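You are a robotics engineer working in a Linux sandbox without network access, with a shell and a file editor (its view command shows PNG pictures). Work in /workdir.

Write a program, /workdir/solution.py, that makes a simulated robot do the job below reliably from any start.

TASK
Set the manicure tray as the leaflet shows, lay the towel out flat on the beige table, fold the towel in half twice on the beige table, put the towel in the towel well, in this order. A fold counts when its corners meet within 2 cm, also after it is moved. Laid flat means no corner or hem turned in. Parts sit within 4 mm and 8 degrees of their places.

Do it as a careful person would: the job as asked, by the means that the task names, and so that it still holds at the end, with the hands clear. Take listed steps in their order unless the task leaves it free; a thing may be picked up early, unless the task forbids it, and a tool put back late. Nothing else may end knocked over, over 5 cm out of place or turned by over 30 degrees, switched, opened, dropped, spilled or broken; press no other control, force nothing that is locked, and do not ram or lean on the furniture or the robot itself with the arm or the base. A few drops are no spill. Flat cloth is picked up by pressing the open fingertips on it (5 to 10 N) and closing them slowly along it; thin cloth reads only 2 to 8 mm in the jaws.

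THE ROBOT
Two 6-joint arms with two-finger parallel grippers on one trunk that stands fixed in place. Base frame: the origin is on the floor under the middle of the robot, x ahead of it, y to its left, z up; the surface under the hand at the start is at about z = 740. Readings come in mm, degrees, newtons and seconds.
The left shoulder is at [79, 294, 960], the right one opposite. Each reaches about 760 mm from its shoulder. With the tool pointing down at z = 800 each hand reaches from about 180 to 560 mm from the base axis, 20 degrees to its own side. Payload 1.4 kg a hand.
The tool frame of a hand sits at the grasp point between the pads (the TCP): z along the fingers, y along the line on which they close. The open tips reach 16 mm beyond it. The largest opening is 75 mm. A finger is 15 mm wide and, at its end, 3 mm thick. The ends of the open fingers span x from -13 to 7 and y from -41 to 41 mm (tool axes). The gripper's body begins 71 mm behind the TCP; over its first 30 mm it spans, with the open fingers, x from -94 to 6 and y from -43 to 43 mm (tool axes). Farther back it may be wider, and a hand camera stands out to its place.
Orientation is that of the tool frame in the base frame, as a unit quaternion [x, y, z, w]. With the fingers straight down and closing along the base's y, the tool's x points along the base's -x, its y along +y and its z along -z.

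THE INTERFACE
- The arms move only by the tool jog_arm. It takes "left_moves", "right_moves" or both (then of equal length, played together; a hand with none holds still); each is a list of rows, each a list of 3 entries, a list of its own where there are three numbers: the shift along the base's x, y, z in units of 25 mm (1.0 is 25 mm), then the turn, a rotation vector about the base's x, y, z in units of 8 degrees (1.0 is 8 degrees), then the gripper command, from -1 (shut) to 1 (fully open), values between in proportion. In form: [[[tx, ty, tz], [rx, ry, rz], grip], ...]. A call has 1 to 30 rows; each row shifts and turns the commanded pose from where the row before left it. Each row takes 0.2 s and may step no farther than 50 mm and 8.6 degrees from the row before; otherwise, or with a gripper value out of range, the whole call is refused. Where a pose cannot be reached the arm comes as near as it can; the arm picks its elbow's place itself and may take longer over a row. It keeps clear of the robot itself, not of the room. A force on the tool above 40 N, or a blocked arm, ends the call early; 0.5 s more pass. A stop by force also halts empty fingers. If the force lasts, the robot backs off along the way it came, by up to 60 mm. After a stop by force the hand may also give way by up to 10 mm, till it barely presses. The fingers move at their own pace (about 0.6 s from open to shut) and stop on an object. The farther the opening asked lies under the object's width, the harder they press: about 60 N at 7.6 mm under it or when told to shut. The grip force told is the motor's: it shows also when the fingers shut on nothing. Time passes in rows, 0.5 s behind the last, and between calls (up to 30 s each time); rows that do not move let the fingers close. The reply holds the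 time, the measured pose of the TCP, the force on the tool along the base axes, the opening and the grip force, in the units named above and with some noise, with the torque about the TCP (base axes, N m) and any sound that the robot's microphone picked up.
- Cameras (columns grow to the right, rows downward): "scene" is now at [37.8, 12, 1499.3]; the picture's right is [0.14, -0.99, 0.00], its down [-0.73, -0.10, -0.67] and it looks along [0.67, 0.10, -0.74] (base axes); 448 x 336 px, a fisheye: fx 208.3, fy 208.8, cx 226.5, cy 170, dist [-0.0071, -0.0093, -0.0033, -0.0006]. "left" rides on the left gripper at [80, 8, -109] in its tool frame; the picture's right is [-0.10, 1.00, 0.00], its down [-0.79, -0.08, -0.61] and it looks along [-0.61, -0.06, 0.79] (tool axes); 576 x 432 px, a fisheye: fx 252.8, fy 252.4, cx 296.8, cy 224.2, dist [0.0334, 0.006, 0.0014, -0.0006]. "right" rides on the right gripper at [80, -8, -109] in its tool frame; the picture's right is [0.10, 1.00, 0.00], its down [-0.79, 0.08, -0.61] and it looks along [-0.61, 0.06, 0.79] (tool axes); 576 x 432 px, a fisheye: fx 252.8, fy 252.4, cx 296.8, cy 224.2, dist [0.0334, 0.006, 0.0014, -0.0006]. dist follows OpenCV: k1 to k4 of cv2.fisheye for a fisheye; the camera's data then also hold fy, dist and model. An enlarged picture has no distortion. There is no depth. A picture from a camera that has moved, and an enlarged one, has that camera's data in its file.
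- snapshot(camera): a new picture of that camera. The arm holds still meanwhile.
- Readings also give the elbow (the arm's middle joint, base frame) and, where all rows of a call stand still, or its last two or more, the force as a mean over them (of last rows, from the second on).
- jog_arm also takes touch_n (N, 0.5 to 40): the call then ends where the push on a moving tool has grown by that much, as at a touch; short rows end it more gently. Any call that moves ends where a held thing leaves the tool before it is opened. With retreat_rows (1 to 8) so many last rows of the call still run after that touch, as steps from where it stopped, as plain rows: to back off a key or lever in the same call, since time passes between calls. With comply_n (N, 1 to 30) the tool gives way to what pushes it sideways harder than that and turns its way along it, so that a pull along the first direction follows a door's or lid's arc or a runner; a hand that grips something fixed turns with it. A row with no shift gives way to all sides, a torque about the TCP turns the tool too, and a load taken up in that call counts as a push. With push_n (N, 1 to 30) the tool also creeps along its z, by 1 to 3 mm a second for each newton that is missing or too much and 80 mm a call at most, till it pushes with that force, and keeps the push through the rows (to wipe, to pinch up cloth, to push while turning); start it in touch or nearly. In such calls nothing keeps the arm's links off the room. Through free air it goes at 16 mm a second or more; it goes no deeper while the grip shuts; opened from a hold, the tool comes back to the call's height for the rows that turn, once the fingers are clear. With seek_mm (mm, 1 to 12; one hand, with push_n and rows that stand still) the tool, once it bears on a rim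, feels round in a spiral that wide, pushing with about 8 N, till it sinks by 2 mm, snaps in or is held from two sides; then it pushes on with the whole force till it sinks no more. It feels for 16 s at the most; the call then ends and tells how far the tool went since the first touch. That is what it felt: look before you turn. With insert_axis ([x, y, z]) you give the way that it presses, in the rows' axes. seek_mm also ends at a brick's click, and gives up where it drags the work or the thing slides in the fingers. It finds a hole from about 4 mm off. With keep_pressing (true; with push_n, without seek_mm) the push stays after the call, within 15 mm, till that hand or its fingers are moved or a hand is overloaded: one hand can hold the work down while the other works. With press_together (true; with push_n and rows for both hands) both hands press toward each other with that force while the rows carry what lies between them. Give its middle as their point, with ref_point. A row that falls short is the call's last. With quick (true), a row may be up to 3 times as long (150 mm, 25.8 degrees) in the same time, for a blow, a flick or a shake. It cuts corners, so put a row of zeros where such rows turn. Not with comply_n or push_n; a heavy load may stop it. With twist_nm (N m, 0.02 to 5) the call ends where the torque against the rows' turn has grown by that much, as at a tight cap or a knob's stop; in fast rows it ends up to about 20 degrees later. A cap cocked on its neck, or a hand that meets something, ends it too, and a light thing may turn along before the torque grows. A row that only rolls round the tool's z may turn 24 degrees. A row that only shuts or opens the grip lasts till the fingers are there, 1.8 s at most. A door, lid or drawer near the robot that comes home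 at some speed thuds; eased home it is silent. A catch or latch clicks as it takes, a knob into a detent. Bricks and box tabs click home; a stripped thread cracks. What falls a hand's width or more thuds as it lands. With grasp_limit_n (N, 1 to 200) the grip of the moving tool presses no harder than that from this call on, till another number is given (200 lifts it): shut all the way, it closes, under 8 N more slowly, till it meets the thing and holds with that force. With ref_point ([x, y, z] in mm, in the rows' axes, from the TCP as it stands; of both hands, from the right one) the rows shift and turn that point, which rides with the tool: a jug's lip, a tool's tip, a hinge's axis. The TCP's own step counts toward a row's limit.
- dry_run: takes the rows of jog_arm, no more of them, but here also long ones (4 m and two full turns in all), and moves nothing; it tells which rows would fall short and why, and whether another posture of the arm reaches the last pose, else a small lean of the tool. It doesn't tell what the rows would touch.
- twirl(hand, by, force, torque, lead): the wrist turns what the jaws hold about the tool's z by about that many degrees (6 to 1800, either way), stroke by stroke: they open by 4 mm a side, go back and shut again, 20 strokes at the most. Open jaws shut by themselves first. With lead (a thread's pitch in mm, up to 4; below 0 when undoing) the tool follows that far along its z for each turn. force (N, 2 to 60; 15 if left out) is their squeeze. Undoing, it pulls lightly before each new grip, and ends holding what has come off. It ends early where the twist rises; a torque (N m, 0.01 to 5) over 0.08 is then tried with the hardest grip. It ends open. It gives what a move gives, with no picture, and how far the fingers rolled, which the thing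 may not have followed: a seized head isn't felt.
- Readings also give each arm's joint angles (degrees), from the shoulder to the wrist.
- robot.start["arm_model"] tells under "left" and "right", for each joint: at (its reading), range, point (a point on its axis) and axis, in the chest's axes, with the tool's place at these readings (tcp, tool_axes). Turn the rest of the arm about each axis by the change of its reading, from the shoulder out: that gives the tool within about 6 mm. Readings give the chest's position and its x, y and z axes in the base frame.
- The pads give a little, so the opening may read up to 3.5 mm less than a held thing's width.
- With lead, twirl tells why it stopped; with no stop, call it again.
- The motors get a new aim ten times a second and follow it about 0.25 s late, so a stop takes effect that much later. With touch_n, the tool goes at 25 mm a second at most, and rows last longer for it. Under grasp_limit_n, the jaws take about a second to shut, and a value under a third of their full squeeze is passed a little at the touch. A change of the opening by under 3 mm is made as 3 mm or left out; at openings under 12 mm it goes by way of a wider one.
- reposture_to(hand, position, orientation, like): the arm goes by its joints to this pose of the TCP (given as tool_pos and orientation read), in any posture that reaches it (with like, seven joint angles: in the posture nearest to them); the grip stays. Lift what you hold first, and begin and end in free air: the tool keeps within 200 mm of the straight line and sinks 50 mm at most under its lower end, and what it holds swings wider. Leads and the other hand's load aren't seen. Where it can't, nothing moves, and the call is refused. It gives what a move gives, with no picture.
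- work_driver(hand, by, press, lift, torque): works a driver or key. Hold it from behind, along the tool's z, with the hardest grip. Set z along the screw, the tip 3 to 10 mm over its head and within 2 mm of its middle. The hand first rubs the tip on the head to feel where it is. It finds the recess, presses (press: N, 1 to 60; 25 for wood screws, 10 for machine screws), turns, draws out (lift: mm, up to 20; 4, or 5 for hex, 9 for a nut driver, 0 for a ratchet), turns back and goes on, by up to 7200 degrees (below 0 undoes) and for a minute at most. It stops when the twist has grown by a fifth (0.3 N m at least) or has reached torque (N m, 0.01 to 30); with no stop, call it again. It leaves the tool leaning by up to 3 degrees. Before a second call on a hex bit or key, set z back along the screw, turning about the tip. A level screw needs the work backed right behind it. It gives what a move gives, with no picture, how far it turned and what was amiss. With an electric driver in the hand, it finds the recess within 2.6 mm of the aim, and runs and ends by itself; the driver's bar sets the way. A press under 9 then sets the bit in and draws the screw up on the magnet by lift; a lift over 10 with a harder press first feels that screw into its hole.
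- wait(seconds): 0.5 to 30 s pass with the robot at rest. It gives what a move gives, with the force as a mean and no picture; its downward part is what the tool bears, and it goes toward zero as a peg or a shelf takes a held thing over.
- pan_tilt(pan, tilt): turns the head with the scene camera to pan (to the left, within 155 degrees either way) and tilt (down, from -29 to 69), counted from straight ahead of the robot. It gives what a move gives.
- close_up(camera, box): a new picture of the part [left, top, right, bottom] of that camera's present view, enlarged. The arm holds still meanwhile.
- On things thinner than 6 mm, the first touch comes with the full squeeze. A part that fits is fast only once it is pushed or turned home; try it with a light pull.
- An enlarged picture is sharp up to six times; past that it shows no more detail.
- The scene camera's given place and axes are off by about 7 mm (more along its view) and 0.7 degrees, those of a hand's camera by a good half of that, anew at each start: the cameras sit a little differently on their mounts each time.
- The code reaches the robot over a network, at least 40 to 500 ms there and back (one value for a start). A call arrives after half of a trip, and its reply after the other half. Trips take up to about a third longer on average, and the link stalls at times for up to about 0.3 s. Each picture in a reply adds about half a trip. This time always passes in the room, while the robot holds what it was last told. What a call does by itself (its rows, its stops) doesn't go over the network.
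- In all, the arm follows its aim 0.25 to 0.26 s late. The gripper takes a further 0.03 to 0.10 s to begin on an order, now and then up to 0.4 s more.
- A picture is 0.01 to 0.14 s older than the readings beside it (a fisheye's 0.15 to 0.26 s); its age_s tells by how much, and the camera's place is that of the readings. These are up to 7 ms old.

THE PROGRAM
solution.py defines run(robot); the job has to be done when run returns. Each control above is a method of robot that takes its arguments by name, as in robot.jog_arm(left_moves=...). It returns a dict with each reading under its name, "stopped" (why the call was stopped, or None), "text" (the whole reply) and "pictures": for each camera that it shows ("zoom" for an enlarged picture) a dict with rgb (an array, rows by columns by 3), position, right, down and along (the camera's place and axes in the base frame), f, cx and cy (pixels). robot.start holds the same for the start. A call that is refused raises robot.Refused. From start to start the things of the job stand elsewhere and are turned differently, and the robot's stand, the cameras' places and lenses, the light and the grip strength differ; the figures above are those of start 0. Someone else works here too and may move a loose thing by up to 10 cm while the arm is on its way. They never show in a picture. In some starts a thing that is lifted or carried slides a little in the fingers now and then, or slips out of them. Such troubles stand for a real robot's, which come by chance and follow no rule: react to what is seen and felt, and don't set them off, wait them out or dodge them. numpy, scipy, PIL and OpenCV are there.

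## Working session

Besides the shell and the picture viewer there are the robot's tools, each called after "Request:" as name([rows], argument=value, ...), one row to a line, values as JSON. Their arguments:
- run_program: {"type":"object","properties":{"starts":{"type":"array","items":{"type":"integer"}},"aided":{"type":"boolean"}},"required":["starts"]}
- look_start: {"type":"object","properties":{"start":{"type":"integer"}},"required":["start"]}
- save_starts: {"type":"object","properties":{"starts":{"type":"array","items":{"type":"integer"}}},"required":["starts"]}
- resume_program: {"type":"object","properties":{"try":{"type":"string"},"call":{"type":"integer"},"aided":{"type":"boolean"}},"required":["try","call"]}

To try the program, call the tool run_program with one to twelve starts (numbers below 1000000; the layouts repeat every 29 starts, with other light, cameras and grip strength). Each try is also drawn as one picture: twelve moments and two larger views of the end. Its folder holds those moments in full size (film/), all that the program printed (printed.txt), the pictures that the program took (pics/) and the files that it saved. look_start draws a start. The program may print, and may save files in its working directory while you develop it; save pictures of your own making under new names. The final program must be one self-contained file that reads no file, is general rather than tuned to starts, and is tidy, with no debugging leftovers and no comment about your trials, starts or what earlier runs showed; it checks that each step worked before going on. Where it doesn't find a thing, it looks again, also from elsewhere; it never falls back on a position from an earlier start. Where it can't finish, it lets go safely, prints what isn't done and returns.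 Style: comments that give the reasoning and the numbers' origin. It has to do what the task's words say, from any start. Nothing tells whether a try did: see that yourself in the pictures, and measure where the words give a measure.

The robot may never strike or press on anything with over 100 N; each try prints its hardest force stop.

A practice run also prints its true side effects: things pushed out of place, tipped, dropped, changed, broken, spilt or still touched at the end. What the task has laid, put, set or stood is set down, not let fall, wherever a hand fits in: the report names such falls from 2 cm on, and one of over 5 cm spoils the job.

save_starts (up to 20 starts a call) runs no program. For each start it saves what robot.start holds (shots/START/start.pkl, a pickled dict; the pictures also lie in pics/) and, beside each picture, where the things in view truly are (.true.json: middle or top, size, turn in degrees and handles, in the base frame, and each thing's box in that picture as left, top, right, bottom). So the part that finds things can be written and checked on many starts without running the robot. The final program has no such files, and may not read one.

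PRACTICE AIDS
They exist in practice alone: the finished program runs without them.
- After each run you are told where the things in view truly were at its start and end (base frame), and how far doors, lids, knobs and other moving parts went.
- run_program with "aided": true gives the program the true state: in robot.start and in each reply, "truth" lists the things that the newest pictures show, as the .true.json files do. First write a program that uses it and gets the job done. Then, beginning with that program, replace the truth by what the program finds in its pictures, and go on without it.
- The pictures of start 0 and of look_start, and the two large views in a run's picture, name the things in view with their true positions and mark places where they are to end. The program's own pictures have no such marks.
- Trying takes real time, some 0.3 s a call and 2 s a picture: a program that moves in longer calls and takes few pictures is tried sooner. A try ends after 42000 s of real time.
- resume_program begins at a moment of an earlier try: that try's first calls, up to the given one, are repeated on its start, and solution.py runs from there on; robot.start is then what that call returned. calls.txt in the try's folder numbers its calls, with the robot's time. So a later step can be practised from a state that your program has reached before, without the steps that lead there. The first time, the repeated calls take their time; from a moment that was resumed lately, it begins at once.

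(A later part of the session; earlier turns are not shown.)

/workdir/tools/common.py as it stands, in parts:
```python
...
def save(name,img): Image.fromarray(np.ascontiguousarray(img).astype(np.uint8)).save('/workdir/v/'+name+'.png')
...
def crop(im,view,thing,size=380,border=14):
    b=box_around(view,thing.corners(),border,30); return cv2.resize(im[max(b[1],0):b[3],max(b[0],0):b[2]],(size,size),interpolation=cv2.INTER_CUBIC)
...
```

```bash
cd /workdir; ls runs/059_start105/pics/*.png | tail -32 | xargs -n1 basename | tr '\n' ' '; echo; tail -75 runs/059_start105/calls.txt | cut -c1-60 | tr '\n' '|' | cut -c1-3000; cat tools/mont.py; cat src/g_rig.py | sed -n 150,265p
```

```text
675_zoom.png 678_scene.png 685_scene.png 699_scene.png 708_scene.png 709_zoom.png 710_scene.png 711_zoom.png 714_scene.png 720_scene.png 732_scene.png 733_zoom.png 739_scene.png 747_scene.png 748_zoom.png 749_scene.png 750_zoom.png 753_scene.png 758_scene.png 763_scene.png 764_zoom.png 765_scene.png 766_zoom.png 769_scene.png 779_scene.png 784_scene.png 785_zoom.png 789_right.png 790_zoom.png 794_zoom.png 795_scene.png 796_zoom.png 
675 900.5 s jog_arm|676 901.5 s jog_arm|677 907.0 s jog_arm|678 907.2 s dry_run|679 909.7 s jog_arm|680 912.9 s dry_run|681 919.2 s jog_arm|682 920.9 s dry_run|683 924.8 s jog_arm|684 928.4 s jog_arm|685 928.6 s snapshot|686 929.0 s close_up|687 930.2 s dry_run|688 936.1 s jog_arm|689 937.2 s jog_arm|690 938.3 s jog_arm|691 939.4 s jog_arm|692 939.6 s snapshot|693 942.8 s jog_arm|694 942.9 s dry_run|695 948.6 s jog_arm|696 949.5 s reposture_to|697 949.9 s dry_run|698 956.4 s jog_arm|699 957.2 s reposture_to|700 957.4 s snapshot|701 957.6 s close_up|702 957.9 s snapshot|703 958.2 s close_up|704 958.6 s dry_run|705 963.2 s jog_arm|706 963.4 s snapshot|707 965.3 s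 jog_arm|708 976.0 s jog_arm|709 976.7 s dry_run|710 983.2 s jog_arm|711 983.4 s snapshot|712 986.5 s jog_arm|713 986.8 s dry_run|714 991.0 s jog_arm|715 991.9 s reposture_to|716 992.1 s snapshot|717 992.3 s close_up|718 992.6 s snapshot|719 992.9 s close_up|720 993.5 s dry_run|721 999.3 s jog_arm|722 999.5 s snapshot|723 1001.1 s jog_arm|724 1002.1 s jog_arm|725 1003.2 s jog_arm|726 1009.5 s jog_arm|727 1010.1 s dry_run|728 1015.7 s jog_arm|729 1017.2 s dry_run|730 1023.1 s jog_arm|731 1028.7 s jog_arm|732 1028.9 s snapshot|733 1032.3 s jog_arm|734 1032.5 s dry_run|735 1038.2 s jog_arm|736 1039.0 s reposture_to|737 1039.2 s snapshot|738 1039.6 s close_up|739 1039.9 s dry_run|740 1043.8 s jog_arm|741 1044.8 s jog_arm|742 1045.0 s snapshot|743 1045.3 s close_up|744 1045.6 s dry_run|745 1049.3 s jog_arm|746 1050.1 s reposture_to|747 1050.3 s close_up|748 1050.7 s snapshot|749 1050.9 s close_up|
import sys
from PIL import Image
out=sys.argv[1]; nc=int(sys.argv[2]); sc=float(sys.argv[3]); fs=sys.argv[4:]
ims=[Image.open(f).convert('RGB') for f in fs]
ims=[i.resize((int(i.width*sc),int(i.height*sc)),Image.LANCZOS) if sc!=1 else i for i in ims]
w=max(i.width for i in ims);h=max(i.height for i in ims)
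W=Image.new('RGB',(w*nc,h*((len(ims)+nc-1)//nc)))
for k,i in enumerate(ims): W.paste(i,(w*(k%nc),h*(k//nc)))
W.save(out)
    def set_tray(self, place):
        self.tray = place
        R, p = tray_pose(place)
        self.room.solids["tray"] = Solid(p, R, np.r_[TRAY_HALF, TRAY_TOP])

    def survey_poses(self, hand):
        """Varied poses, well above everything, from which the hand camera sees the tray."""
        rng, side, found = np.random.default_rng(0), SIDE[hand], []
        for _ in range(900):
            p = np.array([rng.uniform(230, 480), self.tray[1] + side * rng.uniform(-40, 260), rng.uniform(915, 960)])
            heading = math.degrees(math.atan2(p[1] - 300 * side, p[0] - 60))
            R = tool_R(heading, rng.uniform(-15, 30), rng.uniform(-20, 20)) @ rz(rng.uniform(-90, 90))
            mount_p, mount_R = self.arms[hand].mount
            eye = p + R @ mount_p
            seen = (self.tray_corners() - eye) @ R @ mount_R
            # In the camera's axes the gripper hides what lies below the picture's middle.
            across, down = np.degrees(np.arctan2(seen[:, :2], seen[:, 2:])).T
            if (joint_margin(inverse(hand, p, R)) > 6 and eye[2] > 960 and max(eye[1], p[1], (p - R @ TCP_FROM_WRIST)[1]) < 300 and np.abs(across).max() < 62
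                    and down.min() > -52 and down.mean() < -8):
                found.append(inverse(hand, p, R))
        found = [q for q, gap in zip(found, self.room.gaps(self.arms[hand], found, 75.0) if found else ()) if gap > 35]
        if len(found) < 12:
            raise Trouble("the tray cannot be seen from the %s hand" % hand)
        found, chosen = np.array(found), [0]
        scaled = found / found.std(0)
        while len(chosen) < 12:
            chosen.append(int(np.linalg.norm(scaled[:, None] - scaled[chosen], axis=2).min(1).argmax()))
        tour, left = [self.arms[hand].joints()], [found[i] for i in chosen]
        while left:
            tour.append(left.pop(int(np.argmin([np.linalg.norm(q - tour[-1]) for q in left]))))
        return tour[1:]

    def _solve(self, samples):
        """Least squares for the tray's place and both arms' corrections."""
        hands, n = list(SIDE), len(CORRECTION_START)

        def misfit(x):
            tray_R, tray_p = tray_pose(x[:3])
            out = [(x[:3] - self.tray) / [15.0, 15.0, 1.5]]
            fixes = {hand: x[3 + i * n:3 + (i + 1) * n] for i, hand in enumerate(hands)}
            feet = {hand: footing(hand, fixes[hand]) for hand in hands}
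            out += [(fix - CORRECTION_START) / CORRECTION_SPREAD for fix in fixes.values()]
            for hand, q, lean, fit_R, fit_t in samples:
                p, R = forward(hand, corrected_joints(q, lean, fixes[hand]))
                foot_R, foot_t = feet[hand]
                p, R = foot_R @ p + foot_t, foot_R @ R
                mount_p, mount_R = self.arms[hand].camera_in_tool(fixes[hand])
                seen_R = tray_R @ fit_R.T @ mount_R.T
                seen_p = tray_p - tray_R @ fit_R.T @ fit_t - seen_R @ mount_p
                # One picture tells the tool's pose to about 0.6 mm and 0.12 degrees.
                turn = seen_R @ R.T
                out += [(p - seen_p) / 0.6, np.degrees((turn - turn.T)[[2, 0, 1], [1, 2, 0]] / 2) / 0.12]
            return np.concatenate(out)

        start = np.concatenate([self.tray] + [self.arms[hand].fix for hand in hands])
        result = optimize.least_squares(misfit, start, loss="soft_l1", f_scale=2.0, max_nfev=25, x_scale="jac")
        self.tray = result.x[:3]
        for i, hand in enumerate(hands):
            self.arms[hand].set_fix(result.x[3 + i * n:3 + (i + 1) * n])

    def _fix_head(self, fit):
        """Shifts and turns the head camera on its mount so that it sees the tray where it is."""
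        view = fit.view
        R, p = tray_pose(self.tray)
        given_R, given_t = view.R.T @ R, view.R.T @ (p - view.p)
        turn = rotvec(fit.R @ given_R.T)
        seen = np.r_[fit.t - rot(turn) @ given_t, turn]
        # The mount is off by about 7 mm and 0.7 degrees; edges err together, hence the 0.1.
        prior = np.diag([1 / 7.0 ** 2] * 3 + [1 / 0.012 ** 2] * 3)
        d = np.linalg.solve(0.1 * fit.info + prior, 0.1 * fit.info @ seen)
        shift, turn = -rot(d[3:]).T @ d[:3], rot(d[3:]).T
        self.head_fix = self.head_fix[0] + self.head_fix[1] @ shift, self.head_fix[1] @ turn

    def go_rest(self, hand):
        arm = self.arms[hand]
        if np.abs(arm.joints() - self.rest_joints(hand)).max() > 5:
            self.room.travel(arm, self.rest_joints(hand), step=45.0)
            # The robot's record of the command creeps away from this one by some 0.03 mm a call.
            arm.resume(arm.reply)

    def rest_both(self):
        """The right arm goes first, as it may pen the left one in at the wall; else the other way round."""
        try:
            self.go_rest("right")
        except Trouble:
            self.go_rest("left")
            self.go_rest("right")
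        self.go_rest("left")

    def calibrate(self):
        self.robot.pan_tilt(**HEAD_POSE)
        self.rest_both()
        for _ in range(3):
            before = self.tray = tray_place(self.look_round(self.find_tray))
            samples = []
            for hand, arm in self.arms.items():
                for q in self.survey_poses(hand):
                    try:
                        self.room.travel(arm, q)
                    except Trouble:
                        continue
                    arm.jaws(75, rows=2)
                    fit = fit_tray(arm.look(), before, search=7.0)
                    if fit.share > 0.65 and fit.count > 170:
                        samples.append((hand, arm.q, arm.lean, fit.R, fit.t))
                self.go_rest(hand)
            fit = self.look_round(self.find_tray)
            moved = np.abs(wrap(tray_place(fit) - before)) > [3.0, 3.0, 0.7]
            enough = all(sum(s[0] == hand for s in samples) >= 6 for hand in SIDE)
            if enough and not moved.any():
                self._solve(samples)
                self._fix_head(fit)
                self.overview()
                self.set_tray(self.tray)
                return self.look_round(self.find_table)
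        raise Trouble("the cameras could not be set against the tray")
```

```bash
cd /workdir; P=runs/059_start105/pics; python - <<'E'
from PIL import Image
P='runs/059_start105/pics/'
ims=[Image.open(P+'732_scene.png').crop((100,90,280,225)).resize((640,480),Image.BICUBIC),Image.open(P+'733_zoom.png').resize((640,480)),Image.open(P+'739_scene.png').crop((100,90,280,225)).resize((640,480),Image.BICUBIC),Image.open(P+'748_zoom.png').resize((640,480))]
W=Image.new('RGB',(1280,960))
for k,i in enumerate(ims): W.paste(i,(640*(k%2),480*(k//2)))
W.save('v/m.png')
E
```

```text
(no output)
```

View /workdir/v/m.png

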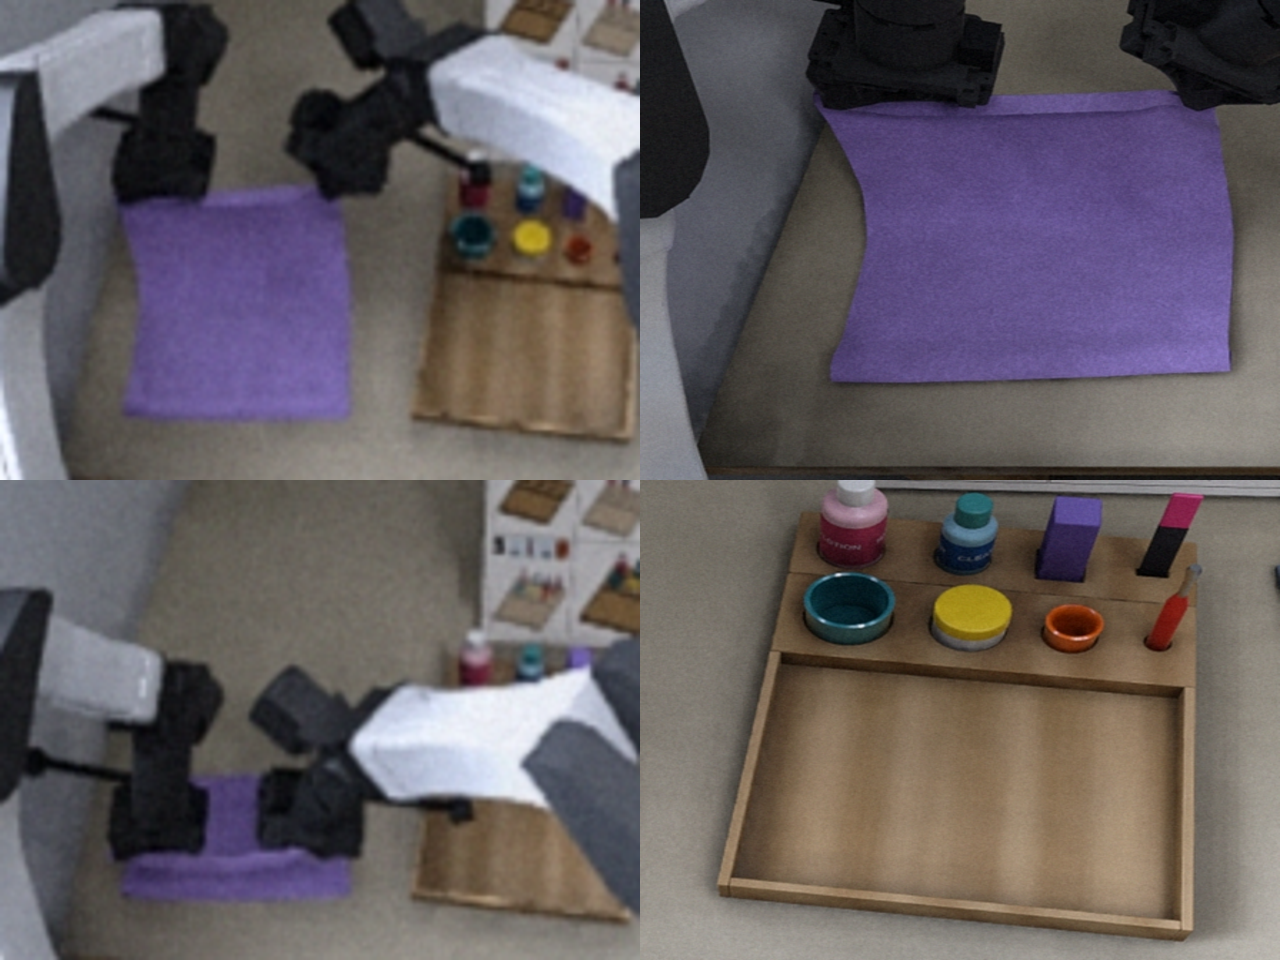

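```bash
cd /workdir; cat tools/replay.py; cat /tmp/t12.py; for s in 88 95 97 104 105 107 109 110 111; do echo "== $s"; grep -E '^ pinch|^(first_f|second_f|put_in|lay_fl)' runs/059_start$s/log.txt | cut -c1-100 | sed -E 's/ call.*//' | tail -8 | tr '\n' '|' | sed 's/ pinch//g'; echo; done
```

```text
# rig and outline of a recorded look, on an ideal robot
__name__='x'
exec(open('/workdir/tools/plan_test.py').read())
_dev=open('/workdir/tools/dev.py').read(); exec(_dev[:_dev.index('_log = open')])
import glob
def at_look(batch,n,k):
    d=f'/workdir/runs/{batch}_start{n}'; cks=sorted((f for f in glob.glob(d+'/ck_[0-9]*.pkl')),key=lambda f:int(f.split('ck_')[1][:-4]))
    m=M2(n%29); rig=unflat(pickle.load(open(cks[k],'rb'))[1],m,{}); a,b=rig.arms.values(); a.other,b.other=b,a
    for h,a in rig.arms.items(): m.pose[h]=a.command=forward(h,a.to_reading(rig.rest_joints(h))); a.read(m.rep())
    t=pickle.load(open(sorted(glob.glob(d+'/t[0-9][0-9].pkl'))[k],'rb'))
    return m,rig,Outline(t[2]),t[3]
exec(open('/workdir/tools/replay.py').read())
n=9; m,rig,o,c=at_look('054',n,0); S=Setting(rig); S.follow_tray=lambda:None; F=Folding(S); T=F.towel; T.still_there=lambda:None
looks=[at_look('054',n,k)[2] for k in (0,4,5,6,7)]; it=iter(looks)
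T.look=lambda *a: next(it) if not a else poly([F.well+d for d in ([-50,-50],[50,-50],[50,50],[-50,50])])
T.see=lambda: poly([F.site.at(0,0),F.site.at(200,0),F.site.at(200,260),F.site.at(0,260)])
F.finish(); print('ok',m.t)
== 88
lay_flat| left [300.2 346.2] L 1 op 54.0 cost 9 yaw -90 tilt 10 -> 4.1| right [300.  121.4] L 1 op 54.0 cost 3 yaw 88 tilt 10 -> 4.3|first_fold| left [389.3 321.6] L 2 op 58.0 cost 0 yaw -7 tilt 0 -> 8.1|second_fold| left [358.  174.8] L 4.7 op 73.0 cost 0 yaw -97 tilt 0 -> 12.8|put_in_well|
== 95
lay_flat| left [299.2 311.7] L 1 op 54.0 cost 2 yaw -90 tilt 0 -> 7.2| right [293.4  86.6] L 1 op 54.0 cost 5 yaw 83 tilt 20 -> 7.2|first_fold| left [382.  138.1] L 2 op 58.0 cost 0 yaw 0 tilt 0 -> 8.0|second_fold| left [371.1 291.1] L 4.7 op 73.0 cost 0 yaw -91 tilt 0 -> 14.2|put_in_well|
== 97
lay_flat| left [298.  333.3] L 1 op 54.0 cost 5 yaw -81 tilt 0 -> 4.2| right [293.4 108.1] L 1 op 54.0 cost 5 yaw 85 tilt 20 -> 6.1|first_fold| left [369.9 146.8] L 2 op 58.0 cost 0 yaw 0 tilt 0 -> 8.4|second_fold| left [356.3 301.8] L 4.7 op 73.0 cost 0 yaw -90 tilt 0 -> 12.9|put_in_well|
== 104
lay_flat| left [343.3 400.4] L 1 op 54.0 cost 6 yaw -88 tilt 0 -> 4.1| right [318.2 177.4] L 1 op 54.0 cost 11 yaw 80 tilt 30 -> 3.7|first_fold| left [353.9 240.5] L 2 op 58.0 cost 0 yaw 2 tilt 0 -> 7.8|second_fold| left [337.  391.5] L 4.7 op 73.0 cost 0 yaw -87 tilt 0 -> 13.6|put_in_well|
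== 105
lay_flat| left [308.5 306.6] L 1 op 54.0 cost 1 yaw -90 tilt 0 -> 4.2| right [308.7  81.1] L 1 op 54.0 cost 5 yaw 88 tilt 20 -> 4.0|first_fold| left [364.2 144.5] L 2 op 58.0 cost 0 yaw 1 tilt 0 -> 7.3|second_fold| left [348.6 293.7] L 4.7 op 73.0 cost 0 yaw -91 tilt 0 -> 13.9|put_in_well|
== 107
lay_flat| left [297.4 309.4] L 1 op 54.0 cost 3 yaw -90 tilt 10 -> 5.8| right [297.2  84.1] L 1 op 54.0 cost 2 yaw 86 tilt 10 -> 6.4|first_fold| left [370.7 279.4] L 2 op 58.0 cost 0 yaw 0 tilt 0 -> 9.0|second_fold| left [358.7 131.4] L 4.7 op 73.0 cost 0 yaw -90 tilt 0 -> 12.5|put_in_well|
== 109
lay_flat| left [292.1 423.5] L 1 op 54.0 cost 6 yaw -84 tilt 0 -> 4.0| right [278.5 197.1] L 1 op 54.0 cost 9 yaw 90 tilt 20 -> 3.9|first_fold| left [368.6 225.6] L 2 op 58.0 cost 0 yaw 1 tilt 0 -> 7.2|second_fold| left [352.3 382.7] L 4.7 op 73.0 cost 0 yaw -90 tilt 0 -> 13.3|put_in_well|
== 110
lay_flat| left [311.3 292. ] L 1 op 54.0 cost 11 yaw -100 tilt 10 -> 4.0| right [305.7  66.5] L 1 op 54.0 cost 6 yaw 78 tilt 10 -> 4.0|first_fold| left [383.4 250.4] L 2 op 58.0 cost 0 yaw -0 tilt 0 -> 8.5|second_fold| left [369.5 102.1] L 4.7 op 73.0 cost 0 yaw -89 tilt 0 -> 13.5|put_in_well|
== 111
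lay_flat| left [298.  397.9] L 1 op 54.0 cost 3 yaw -84 tilt 10 -> 5.9| right [293.  174.1] L 1 op 54.0 cost 5 yaw 85 tilt 20 -> 4.0|first_fold| left [379.1 362.9] L 2 op 58.0 cost 0 yaw 3 tilt 0 -> 8.7|second_fold| left [373.9 214.5] L 4.7 op 73.0 cost 0 yaw -88 tilt 0 -> 12.7|put_in_well|
```

```bash
cd /workdir; cat src/f_room.py | sed -n 1,130p; grep -n "def tool_R" -A8 src/*.py; grep -n "def strain" -A10 src/*.py
```

```text
def hand_shape():
    """Spheres (x, y, z, radius; tool axes) over the shut gripper, and how each moves as it opens.

    A finger is a wedge: its back edge slants to x = -94 and it thickens from 3 to 33 mm."""
    spheres = []
    for z, back in ((16, -9), (8, -14), (-1, -21), (-10, -30), (-19, -40), (-28, -52), (-37, -70), (-46, -94), (-57, -94)):
        for x in np.linspace(back, 6, int((6 - back) / 13) + 2):
            spheres += [(x, side * y, z, 0, side) for y in (0, 3 + 0.4 * (16 - z)) for side in (-0.5, 0.5)]
    spheres = [(x, 2 * y, z, r, side) for x, y, z, r, side in spheres]
    spheres += [(x, y, -73, 14, 0) for x in (-82, -56, -30, -6) for y in (-33, -11, 11, 33)]       # rail
    spheres += [(-44, 0, z, 31, 0) for z in (-100, -130, -160)] + [(-82, 0, -100, 18, 0)]          # motors
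    spheres += [(x, 0, -124, 12, 0) for x in (10, 35, 60)] + [(88, y, -120, 17, 0) for y in (-8, 8)]  # camera
    return np.array(spheres, float)


HAND_SHAPE = hand_shape()
LOW_THINGS = ("board", "file holder", "pusher holder", "tray")


def arm_shapes(arm, joints, opening):
    """Spheres over the hand, what it carries and the links, for each set of joint angles.

    The centres come twice: where they truly are, and where the robot reads them to be."""
    own = np.vstack([HAND_SHAPE[:, :3] + HAND_SHAPE[:, 4:] * [0, opening, 0], arm.load[:, :3]])
    both = np.array([joints, np.subtract(joints, arm.fix[:6])])
    p, R, (shoulder, elbow, joint, wrist, outward) = forward(arm.hand, both, links=True)
    links = [wrist + 35 * outward, wrist + 62 * outward, joint, joint + 45 * outward, (shoulder + 2 * elbow) / 3]
    links += [elbow + t * (joint - elbow) for t in (0.0, 0.2, 0.4, 0.6, 0.8)]
    centres = np.concatenate([own @ np.swapaxes(R, -1, -2) + p[..., None, :], np.stack(links, -2)], -2)
    centres[0] = centres[0] @ arm.foot[0].T + arm.foot[1]
    return centres, np.r_[HAND_SHAPE[:, 3], arm.load[:, 3], 36, 36, 44, 36, 44, 52, 48, 44, 42, 42]


def gaps_to(solids, centres, radii):
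    gaps, middles = np.full(len(centres), 999.0), centres[:, :len(HAND_SHAPE)].mean(1)
    for solid in solids:
        # The whole hand lies within 170 mm of its middle; farther things can only meet the links.
        near = solid.distance(middles) < 230
        gaps = np.minimum(gaps, (solid.distance(centres[:, -10:]) - radii[-10:]).min(1))
        if near.any():
            gaps[near] = np.minimum(gaps[near], (solid.distance(centres[near]) - radii).min(1))
    return gaps


def gaps_between(shapes, other):
    """Gaps from many postures of one arm to one of the other, less 10 mm for their sway.

    The robot's self-check keeps a hand some 20 to 30 mm farther off the other arm's links."""
    def coarse(centres, radii):
        # Every fifth of the fingers' points will do for this.
        some = (radii > 0) | (np.arange(len(radii)) % 5 == 0)
        return centres[..., some, :], (radii + np.r_[np.zeros(len(radii) - 10), [16] * 5, [26] * 5])[some]

    (own, radii), (far, far_radii) = coarse(*shapes), coarse(*other)
    apart = [(spatial.distance.cdist(a.reshape(-1, 3), b) - far_radii).min(1) for a, b in zip(own, far)]
    return (np.min(apart, 0).reshape(-1, len(radii)) - radii).min(1) - 10


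def nearness(gaps):
    """Cost of coming near things; under 6 mm it outweighs all else."""
    return 0.04 * np.clip(25 - gaps, 0, None) ** 2 + 1000 * (gaps < 6)


def strain(arm, joints):
    """Cost of coming near the joints' limits."""
    return 0.15 * np.clip(10 - arm.margin(np.asarray(joints)), 0, None) ** 2


class Solid:
    """A box, or a cylinder about its own z, that the arms keep clear of."""

    def __init__(self, centre, R, half, cylinder=False):
        self.centre, self.R, self.half, self.cylinder = np.array(centre, float), R, np.array(half, float), cylinder

    def distance(self, points):
        d = np.abs((points - self.centre) @ self.R)
        if self.cylinder:
            d = np.stack([np.hypot(d[..., 0], d[..., 1]) - self.half[0], d[..., 2] - self.half[2]], -1)
        else:
            d = d - self.half
        return np.linalg.norm(np.maximum(d, 0), axis=-1) + np.minimum(d.max(-1), 0)


def upright_box(low, high):
    return Solid((np.array(low) + high) / 2, np.eye(3), (np.array(high) - low) / 2)


class Room:
    """What stands around the arms, and ways between it."""

    def __init__(self, arms):
        self.arms = arms
        self.solids = {}
        self.caution = 0.0
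        # The robot's own beam, mast and arm feet, as far as its self-check keeps an arm off them.
        self.body = [upright_box([-100, -440, 745], [163, 440, 856]), Solid([10, 0, 1200], np.eye(3), [63, 63, 400], True)]
        self.body += [Solid([60, 300 * side, 920], np.eye(3), [60, 60, 75], True) for side in SIDE.values()]

    @contextlib.contextmanager
    def careful(self, mm):
        """Meanwhile every gap counts as so much less; for ways that the self-check has refused."""
        self.caution = mm
        try:
            yield
        finally:
            self.caution = 0.0

    def floor(self, points, margin):
        """Height of the table, or of the low things on it, under these points; edges count margin mm wider."""
        height = np.full(points.shape[:-1], TABLE_Z)
        for name in LOW_THINGS:
            if name in self.solids:
                solid = self.solids[name]
                own = (points[..., :2] - solid.centre[:2]) @ solid.R[:2, :2]
                height[(np.abs(own) < solid.half[:2] + margin).all(-1)] = solid.centre[2] + solid.half[2]
                if name == "tray":
                    height[(np.abs(own - WELL_CENTRE) < WELL_HALF - margin).all(-1)] = TABLE_Z + TRAY_FLOOR
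        return height

    def other_arm(self, arm):
        centres, radii = arm_shapes(arm.other, [arm.other.joints()], arm.other.opening)
        return centres[:, 0], radii

    def gaps(self, arm, joints, opening, skip=()):
        """For each set of joint angles the least distance to anything, the other arm included."""
        gaps, shapes = self.gaps_to_things(arm, joints, opening, skip)
        return np.minimum(gaps, gaps_between(shapes, self.other_arm(arm)) - self.caution)

src/a_geom.py:72:def tool_R(yaw=0.0, pitch=0.0, roll=0.0):
src/a_geom.py-73-    """Tool axes: fingers down, tipped outward by pitch and sideways by roll, then turned by yaw."""
src/a_geom.py-74-    return rz(yaw) @ ry(np.negative(pitch)) @ rx(roll) @ DOWN_TOOL
src/a_geom.py-75-
src/a_geom.py-76-
src/a_geom.py-77-# Link lengths and joint ranges are those of robot.start["arm_model"], moved to
src/a_geom.py-78-# the posture in which the upper arm stands upright and the tool points down.
src/a_geom.py-79-SIDE = {"left": 1.0, "right": -1.0}
src/a_geom.py-80-UPPER_ARM = 264.0
src/f_room.py:66:def strain(arm, joints):
src/f_room.py-67-    """Cost of coming near the joints' limits."""
src/f_room.py-68-    return 0.15 * np.clip(10 - arm.margin(np.asarray(joints)), 0, None) ** 2
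src/f_room.py-69-
src/f_room.py-70-
src/f_room.py-71-class Solid:
src/f_room.py-72-    """A box, or a cylinder about its own z, that the arms keep clear of."""
src/f_room.py-73-
src/f_room.py-74-    def __init__(self, centre, R, half, cylinder=False):
src/f_room.py-75-        self.centre, self.R, self.half, self.cylinder = np.array(centre, float), R, np.array(half, float), cylinder
src/f_room.py-76-
```

```bash
cd /workdir; grep -nE 'file|lean [0-9-]|push |room|tipped|PARTS|Not done|Done' runs/059_start100/log.txt | grep -v "cost" | cut -c1-170; echo; grep -nE 'block|PARTS|Not done|  in |  board' runs/059_start107/log.txt | cut -c1-170; sed -n 330,538p src/j_set.py
```

```text
27:   true file [ 0.1 -0.6  0. ] 0
31:  tipped -0.9999999999957304 [ 0.2 -2.5 -1.6]
60:   true file [ 0.1 -0.6  0. ] 0
62:  room 36 33.0 [437.7 -89.1 179. ]
63:  push right 12.986752318532131 [ 0.  0. -1.] -0.4415053725918317
64:  room 0 -3.8908891999335253 [ 442.  -126.   179.4]
66:   true file [-2. -3.  0.] 5
67:  lean 6.8 0.5889373291589486
68:  push right 7.287578221505175 [ 0.  0. -1.] -0.9845190936461599
70:   true file [-2. -3.  0.] 5
71:  lean 6.1 0.6330543424848807
72:  push right 9.972346714434039 [ 0.  0. -1.] -0.6444919418039816
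74:   true file [-2. -3.  0.] 5
75:  lean 6.9 0.5775956660727058
76:  push right 10.72655846523589 [ 0.3  0.  -1. ] -0.9841263633592481
78:   true file [-2. -3.  0.] 5
79:  lean 6.6 0.5821048089081164
80:  push right 9.997714113478619 [ 0.  0. -1.] -0.9408601507353437
81:   true file [-2. -3.  0.] 5
82:  lean 6.6 0.5902234295059082
83:PARTS t 916 [('file', [-2.0, -3.0, 0.0], 5)]
126:   true file [-2. -3.  0.] 5
127:  lean 7.2 0.6494469102281311
128:  push right 7.300078139454549 [ 0.  0. -1.] -0.9841832619505025
130:   true file [-2. -3.  0.] 5
131:  lean 6.6 0.5921220162235451
132:  push right 9.968644421998679 [ 0.  0. -1.] -0.6446350987174394
133:   true file [-2. -3.  0.] 5
134:  lean 6.8 0.5834314858172794
135:  push right 10.745213207726795 [ 0.3  0.  -1. ] -0.9838194548705463
137:   true file [-2. -3.  0.] 5
138:  lean 7.2 0.5942140182322757
139:  push right 9.9945872671557 [ 0.  0. -1.] -0.940416805022739
141:   true file [-2. -3.  0.] 5
142:  lean 6.7 0.5781963516613534
143:   true file [-2. -3.  0.] 5
144:Not done: standing the file in its hole.
145:PARTS t 1875 [('file', [-2.0, -3.0, 0.0], 5)]

7:  in [1.  0.4 0.6] 0.0
13:  in [0.1 0.6 0.1] 0.0
17:  board 0.38 0.16
20:  in [ 0.   0.3 -1.1] 0.0
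22:block t 357 call 302 right cost 42 lean -45 width 25/43 STOP0
29:  in [-1.3 -0.8  1.1] 0.0
30:block t 426 call 359 right cost 17 lean -0 width 25/43 
38:  in [-2.3  1.6 -1.6] 0.0
44:  in [-2.1 -0.9  1.2] 0.0
50:  in [0.5 1.1 1.5] 0.0
58:  in [-0.  -0.3  7.5] 5.579424949008967
62:  board 0.55 0.43
66:  in [-0.2 -1.   1.1] 0.0
71:PARTS t 750 [('block', [0.0, -0.0, -0.0], 180)]
97:Not done: standing the block in its hole.
98:PARTS t 1082 [('block', [0.0, -0.0, -0.0], 180)]
        """Tips the part so that one edge of its foot dips into the hole, slides that edge to the wall and rights
        the part against it, which finds the hole from 5 mm off. Tells whether there was room for that."""
        inward = unit(np.cross(R[:, 1], UP) * (np.cross(R[:, 1], UP) @ R[:, 0]))
        for side in (inward, -inward):
            edge, way = goal.p + goal.shape.half[0] * side, []
            for degrees, along, depth in ((18, -6, -12), (18, -6, -4), (18, -6, 5), (18, 4, 5.5), (0, 3, 7)):
                turn = rot(np.cross(UP, side) * math.radians(degrees))
                way.append((edge + along * side + (HOLE_DEPTH - depth) * UP + turn @ (p - edge), turn @ R))
            joints = arm.inverse(*map(np.array, zip(*way)))
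            if arm.margin(joints).min() > 2 and self.room.gaps(arm, joints, arm.opening, LOW_THINGS).min() > 4 and allowed({arm: joints}):
                arm.through(way[:2], step=6.0)
                arm.settle(*way[1], mm=0.8)
                arm.through(way[2:], step=2.5, turn=3.0)
                print("  tipped", side @ inward, arm.pose()[0] - way[-1][0])
                return True
        return False

    def leave(self, name, move, goal, in_hole):
        """Lets go, and looks whether the part stands in its hole."""
        arm, finder = move.arm, self.finder
        self.release(arm, move.width + 10, move.back)
        finder.note(name, goal)
        if in_hole and finder.footed(goal, [finder.closer(arm, finder.hand_sight(arm), goal)]).quality > SEEN - 0.1:
            self.sure.add(name)

    def see_tray(self, sight, name):
        """The tray's axes and origin as this hand sees them, or else the head, if the hand sees too little."""
        rig, filled = self.rig, self.filled() + [name]
        fit = fit_tray(sight.view, rig.tray, filled, near=True)
        if fit.count >= 60 and fit.share >= 0.45:
            return sight.view.R @ fit.R, sight.view.p + sight.view.R @ fit.t
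        rig.overview()
        if fit_tray(rig.close_view(rig.tray_corners()), rig.tray, filled, near=True).count < 100:
            raise Trouble("the tray is not where it was")
        return tray_pose(rig.tray)

    def lower(self, arm, p, R):
        """Lowers the tool to this pose. If it stays short, it pushes a little and wiggles, so that a part slips
        off the hole's chamfer. Tells by how much it stays short in the end, and whether it pushed."""
        way, pressed = arm.commands(arm.solve(line([arm.pose(), (p, R)], 3.0))), False
        drive({arm: (way + way[-1:], [arm.grip] * (len(way) + 1))})
        wiggle = [(p + rz(90 * k) @ [2, 0, 0], rz(4 * math.sin(2 * k)) @ R) for k in range(6)] + [(p, R)]
        for newtons, poses in ((1.5, []), (2.5, wiggle), (4, [])):
            if arm.pose()[0][2] - p[2] > 3:
                run = (arm.commands(arm.solve(poses), arm.inverse(p, R)) if poses else []) + way[-1:] * 2
                drive({arm: ([q + arm.pressing([0, 0, -newtons]) for q in run], [arm.grip] * len(run))})
                pressed = True
        return arm.pose()[0][2] - p[2], pressed

    def recover(self, name, move):
        """After a mishap with the part still in the hand: tries its hole once more, as the tray may have
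        been moved, and else sets it down in the well or where it came from."""
        arm = move.arm
        with contextlib.suppress(Trouble):
            p, R = arm.pose()
            arm.through([(p + 30 * UP, R)], step=8.0)
        with contextlib.suppress(Trouble):
            self.rig.rest_both()
            self.follow_tray()
        stops = self.stops(name)
        for goal in [self.hole(name)] + (stops + [move.part] if SHAPES[name].half[1] > 8 else [move.part] + stops):
            with contextlib.suppress(Trouble):
                if self.held:
                    return self.put(name, move, goal)
        # However it sits in the fingers, it can at least be lowered till it touches the well's floor.
        for lean in (15, 30, 0, 45):
            with contextlib.suppress(Trouble):
                if self.held:
                    R = tool_R(arm.heading(stops[-1].middle), lean)
                    lowest = (np.vstack([self.held.corners(), [-9, 0, TIP], [6, 0, TIP]]) @ R[2]).min()
                    p = at(stops[-1].middle - R @ self.held.middle, TABLE_Z + TRAY_FLOOR + 2 - lowest)
                    self.room.travel(arm, arm.inverse(p + 45 * UP, R))
                    self.lower(arm, p, R)
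                    self.release(arm, 75.0, 60.0)

    def advance(self, names):
        """Moves the first of these parts that a hand can get at; one that is hemmed in waits for its neighbours."""
        for name, spare in ((name, spare) for name in names for spare in (3.0, 0.7)):
            move = self.choose(name, spare) if self.finder.parts[name] else Move(300.0)
            if move.arm:
                break
        else:
            print("Tray: no hand can get at the", ", ".join(names))
            return self.failures.update({name: self.failures[name] + 2 for name in names})
        try:
            move = self.pick(name, move)
            self.put(name, move, move.goal)
        except Trouble as trouble:
            print("Tray:", trouble)
            self.failures[name] += 1
            if self.held:
                self.recover(name, move)

    def inspect(self, name):
        """A part's hole, and the part fitted in it, as the nearer hand sees them from above."""
        hole, finder = self.hole(name), self.finder
        for arm in sorted(self.rig.arms.values(), key=lambda arm: abs(hole.p[1] - 300 * SIDE[arm.hand])):
            with contextlib.suppress(Trouble):
                self.rig.rest_both()
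                sight = finder.look_down_on(arm, hole.p)
                hole = self.hole(name, self.see_tray(sight, name))
                part = finder.footed(hole, [finder.closer(arm, sight, hole)])
                if part.quality > SEEN - 0.15:
                    return hole, part
        return hole, None

    def check_set(self):
        """Looks whether the parts that were seen in their holes are still there; a hand looks for those that the head doesn't make out."""
        head = self.finder.head_sight(self.rig.tray_corners())
        for name in [name for name in ORDER if name in self.sure]:
            if self.finder.footed(self.hole(name), [head]).quality < SEEN - 0.05 and not self.inspect(name)[1]:
                self.sure.discard(name)
                self.finder.note(name, None)

    def stand_file_up(self):
        """The thin file may fall over in its slot by 5 degrees, which takes its middle 4 mm off; a push to within
        3 mm of upright makes it stand again. Tells whether it stands upright in the end."""
        for count in range(5):
            hole, part = self.inspect("file")
            lean = (part.at(100) - hole.at(100)) @ hole.R[:, 1] if part else 0.0
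            print("  lean %.1f" % lean, part and part.quality)
            if abs(lean) < 4.5 or count == 4:
                return bool(part) and abs(lean) < 4.5
            out = np.sign(lean) * hole.R[:, 1]
            with contextlib.suppress(Trouble):
                # Its foot stays at the far wall, 0.8 mm off the middle.
                self.push(hole.at(100) + 1.2 * out, out, 0.0, ("file",), count)

    def make_room(self):
        """The towel is 260 mm wide and the hands need 60 mm on either side. If there is less between the tray and the
        wall, the tray is slid to the right: by 33 mm from its first place at the most, and not up to other things."""
        rig = self.rig
        # Setting the parts shifts it by a few mm; if it lies farther off, someone else has put it there.
        home = self.home if np.linalg.norm((self.home - rig.tray)[:2]) < 25 else rig.tray
        others = [solid for name, solid in self.room.solids.items() if name not in ORDER + ("tray",)]
        for count in range(3):
            corners = rig.tray_corners()
            rim = np.linspace(corners, np.roll(corners, 1, 0), 30).reshape(-1, 3) - 18 * UP
            free = max((mm for mm in range(150) if all(solid.distance(rim - [0, mm / k, 0]).min() > 5 for solid in others for k in (1, 2))), default=0)
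            length = min(free, rig.tray[1] - home[1] + 33, corners[:, 1].max() + 400 - rig.side)
            print("  room", free, length, rig.tray)
            if length < 12:
                return
            # The finger pushes on the well's wall, as nearly in line with the tray's middle as may be.
            R, p = tray_pose(rig.tray)
            way, start = -R[1, :2], np.array([0.0, -5.0])
            wall = start + way * np.min((WELL_HALF + np.sign(way) * (WELL_CENTRE - start)) / (np.abs(way) + 1e-9))
            with contextlib.suppress(Trouble):
                self.push(p + R @ at(wall, TRAY_TOP - 10), np.array([0.0, 1.0, 0.0]), length, ("tray",), count)
            rig.rest_both()
            with contextlib.suppress(Trouble):
                self.follow_tray()

    def push(self, point, out, length, skip, count):
        """Brings a shut fingertip to a point 10 mm under the top of a face that looks toward out, and length mm farther.

        count varies the hand's posture from one attempt to the next."""
        z, u, v = combinations(np.arange(-10, TIP + 1, 2), *[np.linspace(0, 1, 7)] * 2)
        finger = np.c_[7.5 - u * (15 + 0.8 * (TIP - z)), (2 * v - 1) * (3 + 0.4 * (TIP - z)), z - TIP]
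        turn, pitch, roll = combinations(range(-40, 41, 20), range(0, 61, 15), range(-90, 91, 30))
        self.rig.rest_both()
        choices = []
        for arm in self.rig.arms.values():
            R = tool_R(arm.heading(point) + turn, pitch) @ rz(roll)
            own = finger @ np.swapaxes(R, 1, 2)
            reach = np.where((own[..., 2] < 10) & (np.abs(own @ np.cross(out, UP)) < 8), -own @ out, 0).max(1)
            p = point + reach[:, None] * out - R @ [-1.5, 0, TIP]
            cost = 0.2 * (pitch + np.abs(turn)) + reach + np.random.default_rng(count).uniform(0, 10 * count, len(p))
            for shift, moved in ((0 * UP, skip), (20 * out, skip), (20 * out + 40 * UP, skip), (-length * out, ORDER + skip)):
                joints = arm.inverse(p + shift, R)
                cost += strain(arm, joints) + 999 * (arm.margin(joints) < 1) + nearness(self.room.gaps(arm, joints, 0.0, moved))
            choices.append((cost.min(), arm, p[cost.argmin()], R[cost.argmin()]))
        cost, arm, p, R = min(choices, key=lambda choice: choice[0])
        print("  push", arm.hand, cost, R[:, 2], R[:, 1] @ out)
        if cost > 999:
            raise NoWay("no finger gets there")
        end = p - length * out
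        self.room.travel(arm, arm.inverse(p + 20 * out + 40 * UP, R), 0.0, then=[arm.inverse(end, R)])
        arm.through([(p + 20 * out, R)], step=8.0)
        arm.settle(p + 18 * out, R, mm=1.2, tries=3)
        arm.through([(end + out, R)], step=2.0)
        arm.settle(end, R, mm=0.8, tries=3)
        arm.through([(end + 4 * out, R)], step=1.0)
        arm.through([(end + 20 * out, R), (end + 20 * out + 40 * UP, R)], step=8.0)

    def set_all(self):
        """Sets the tray; before each part the head checks where the others are. Returns those that are not in their holes."""
        for _ in range(45):
            try:
                self.rig.rest_both()
                with contextlib.suppress(Trouble):
                    self.follow_tray()
                if all(name in self.sure or self.failures[name] >= 8 for name in ORDER):
                    self.check_set()
                names = [name for name in ORDER if name not in self.sure and self.failures[name] < 8]
                if names:
                    self.rig.look_round(self.finder.find_board)
                    for name in self.finder.survey(names):
                        self.failures[name] += 3
                names = [name for name in names if not self.is_set(name)]
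                if not names:
                    break
                self.advance(names)
            except Trouble as trouble:
                print("Tray:", trouble)
            if self.held:
                # Nowhere could it be set down, and from up here it would break.
                break
        return [name for name in ORDER if not self.is_set(name)]
```

```bash
cd /workdir; ls runs/059_start100/pics/*.png | xargs -n1 basename | tr '\n' ' ' | tr ' ' '\n' | grep -n right | tail -22 | tr '\n' ' '; ls runs/059_start100/*.pkl | grep -v -E 't[0-9]+.pkl|ck_' | tail -5; sed -n 1,60p src/d_tray.py; grep -n "def hole" -A12 src/j_set.py; grep -n "def footed" -A22 src/i_find.py
```

```text
203:464_right.png 205:475_right.png 207:481_right.png 209:493_right.png 222:513_right.png 224:526_right.png 226:533_right.png 228:544_right.png 240:562_right.png 242:571_right.png 244:578_right.png 246:588_right.png 257:605_right.png 259:617_right.png 260:619_right.png 262:625_right.png 264:633_right.png 273:663_right.png 275:684_right.png 277:708_right.png 279:732_right.png 281:754_right.png 

# The tray in its own axes (origin on the table under its middle, the holes
# toward +y), measured in rectified close-ups: x, y, half width, half length
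# (None for a round hole). Which part goes where is the leaflet's "from above".
TRAY_HALF = np.array([115.0, 155.0])
TRAY_TOP, TRAY_FLOOR = 24.0, 6.0
HOLE_DEPTH = TRAY_TOP - TRAY_FLOOR
WELL_CENTRE, WELL_HALF = np.array([0.0, -62.0]), np.array([109.0, 87.0])
HOLES = {
    "lotion": (-82.0, 122.0, 19.0, None), "cleanser": (-18.0, 122.0, 16.0, None),
    "block": (38.0, 122.0, 13.7, 13.7), "file": (90.0, 122.0, 9.2, 3.2),
    "cup": (-76.0, 60.0, 24.5, None), "jar": (-10.0, 60.0, 21.0, None),
    "pot": (46.0, 60.0, 14.8, None), "pusher": (94.0, 60.0, 7.0, None)}


def outline(x, y, a, b, gap=4.0):
    """Points on a circle or a rectangle, with their outward directions."""
    if b is None:
        t = np.linspace(0, 2 * np.pi, int(2 * np.pi * a / gap) + 6, endpoint=False)
        n = np.stack([np.cos(t), np.sin(t)], 1)
        return np.array([x, y]) + a * n, n
    pts, out = [], []
    for nx, ny in ((1, 0), (-1, 0), (0, 1), (0, -1)):
        half = b if nx else a
        k = int(2 * half / gap) + 1
        s = (np.arange(k) + 0.5) / k * 2 * (half - 1) - (half - 1)
        pts.append(np.array([x + nx * a, y + ny * b]) + s[:, None] * [abs(ny), abs(nx)])
        out.append(np.tile([nx, ny], (k, 1)))
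    return np.vstack(pts), np.vstack(out).astype(float)


def tray_edges(eye, filled=()):
    """Edge points of the tray seen from eye (tray axes), outward directions, and
    whether each is on the outside (wood against table) or a rim (dark against lit)."""
    shapes = [outline(*h) for name, h in HOLES.items() if name not in filled]
    shapes.append(outline(*WELL_CENTRE, *WELL_HALF, gap=8.0))
    rims = sum(len(p) for p, _ in shapes)
    shapes.append(outline(0.0, 0.0, *TRAY_HALF, gap=8.0))
    p, n = np.vstack([p for p, _ in shapes]), np.vstack([n for _, n in shapes])
    outside = np.arange(len(p)) >= rims
    wall_in_view = outside & (((eye[:2] - p) * n).sum(1) > 0)
    return np.c_[p, np.where(wall_in_view, 0.0, TRAY_TOP)], np.c_[n, np.zeros(len(n))], outside


def warmth(log_rgb):
    return log_rgb[..., 0] - log_rgb[..., 2]


class TrayFit:
    """Pose of the tray in a camera's axes (X = R @ P + t), fitted to its edges."""

    def __init__(self, view, R, t, filled=()):
        self.view, self.R, self.t, self.filled = view, R, t, filled
        self.image = cv2.GaussianBlur(log_colour(view.rgb), (0, 0), 0.6)
        top = np.array([[x, y, TRAY_TOP] for x in range(-100, 101, 10) for y in (-110, -60, -10, 92)])
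        px = view.pixels(top @ R.T + t)
        colours = sample(self.image, px[view.inside(px)]) if view.inside(px).any() else np.zeros((1, 3))
        self.wood = np.percentile(warmth(colours), 70)
        self.share, self.count, self.info, self.rms = 0.0, 0, np.zeros((6, 6)), 9.0
55:    def hole(self, name, tray=None):
56-        R, p = tray or tray_pose(self.rig.tray)
57-        return Thing(SHAPES[name], p + R @ at(HOLES[name], TRAY_FLOOR), R)
58-
59-    def is_set(self, name):
60-        part = self.finder.parts.get(name)
61-        return bool(part) and np.linalg.norm(part.p - self.hole(name).p) < 6 and part.tilt < 8
62-
63-    def filled(self):
64-        return [name for name in ORDER if self.is_set(name)]
65-
66-    def follow_tray(self):
67-        """Looks whether the tray has been moved; what stands in it has then gone along."""
118:    def footed(part, sights):
119-        """Fits a part whose foot is held by its hole, while it may lean a little; the file far more across its flat."""
120-        prior, to_foot = spread(np.eye(3), (1.2, 1.2, 1.5), 3), np.eye(6)
121-        to_foot[:3, 3:] = np.cross(np.eye(3), part.p - part.middle).T
122-        leans = [part.R @ rx(lean) for lean in ((-6, -3, 0, 3, 6) if part.shape.half[1] < 3 else (0,))]
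123-        return max((Thing(part.shape, part.at(HOLE_DEPTH / 2) - R[:, 2] * HOLE_DEPTH / 2, R).fitted(sights, to_foot.T @ prior @ to_foot, (4, 3, 2, 1.5))
124-                    for R in leans), key=lambda thing: thing.quality)
125-
126-    def search(self, name, sights, low, high):
127-        """Looks for a part, standing or lying, wherever the sights agree on a patch of its key paint."""
128-        shape, found = SHAPES[name], []
129-        spins = [0] if shape.depth is None else range(0, 90 if shape.depth == 1 else 180, 15)
130-        grid = np.dstack(np.meshgrid(np.arange(low[0], high[0], 4.0), np.arange(low[1], high[1], 4.0), [0.0]))
131-        floor = self.room.floor(grid, 0.0)
132-        floor[floor > TABLE_Z + TRAY_TOP] -= HOLE_DEPTH
133-        for turns, foot in (([rz(spin) for spin in spins], 0), ([rz(yaw) @ ry(90) @ rz(90) for yaw in range(0, 360, 15)], shape.half[1])):
134-            points = grid + (floor + foot + shape.key[1] * turns[0][2, 2])[..., None] * UP
135-            shown = np.array([sight.shows(points) for sight in sights])
136-            votes = (shown * [sight.match(PAINTS[shape.key[0]], points) for sight in sights]).sum(0) / (shown.sum(0) + 0.5)
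137-            # A large patch of the paint is the towel or the clothes.
138-            votes = cv2.GaussianBlur(votes, (0, 0), 1.2) - 1.2 * cv2.blur(votes, (23, 23))
139-            peaks = (votes == ndimage.maximum_filter(votes, 9)) & (votes > max(0.05, 0.4 * votes.max()))
140-            for point in points[peaks][np.argsort(-votes[peaks])[:3]]:
```

```bash
cd /workdir; P=runs/059_start100/pics; ls $P | grep png | awk -F_ '$1>=625 && $1<=760' | tr '\n' ' '; python tools/mont.py v/m.png 3 0.7 $P/634_zoom.png $P/663_right.png $P/66[4-6]_zoom.png $P/68[5-7]_zoom.png | head; ls runs/059_start100/film | head -20
```

```text
625_right.png 626_zoom.png 633_right.png 634_zoom.png 638_scene.png 639_zoom.png 640_zoom.png 656_scene.png 657_zoom.png 658_scene.png 659_zoom.png 663_right.png 664_zoom.png 684_right.png 685_zoom.png 708_right.png 709_zoom.png 732_right.png 733_zoom.png 754_right.png 755_zoom.png 759_scene.png 760_zoom.png 00_0s.png
01_391s.png
02_892s.png
03_1057s.png
04_1276s.png
05_1391s.png
06_1465s.png
07_1552s.png
08_1633s.png
09_1667s.png
10_1719s.png
11_1876s.png
```

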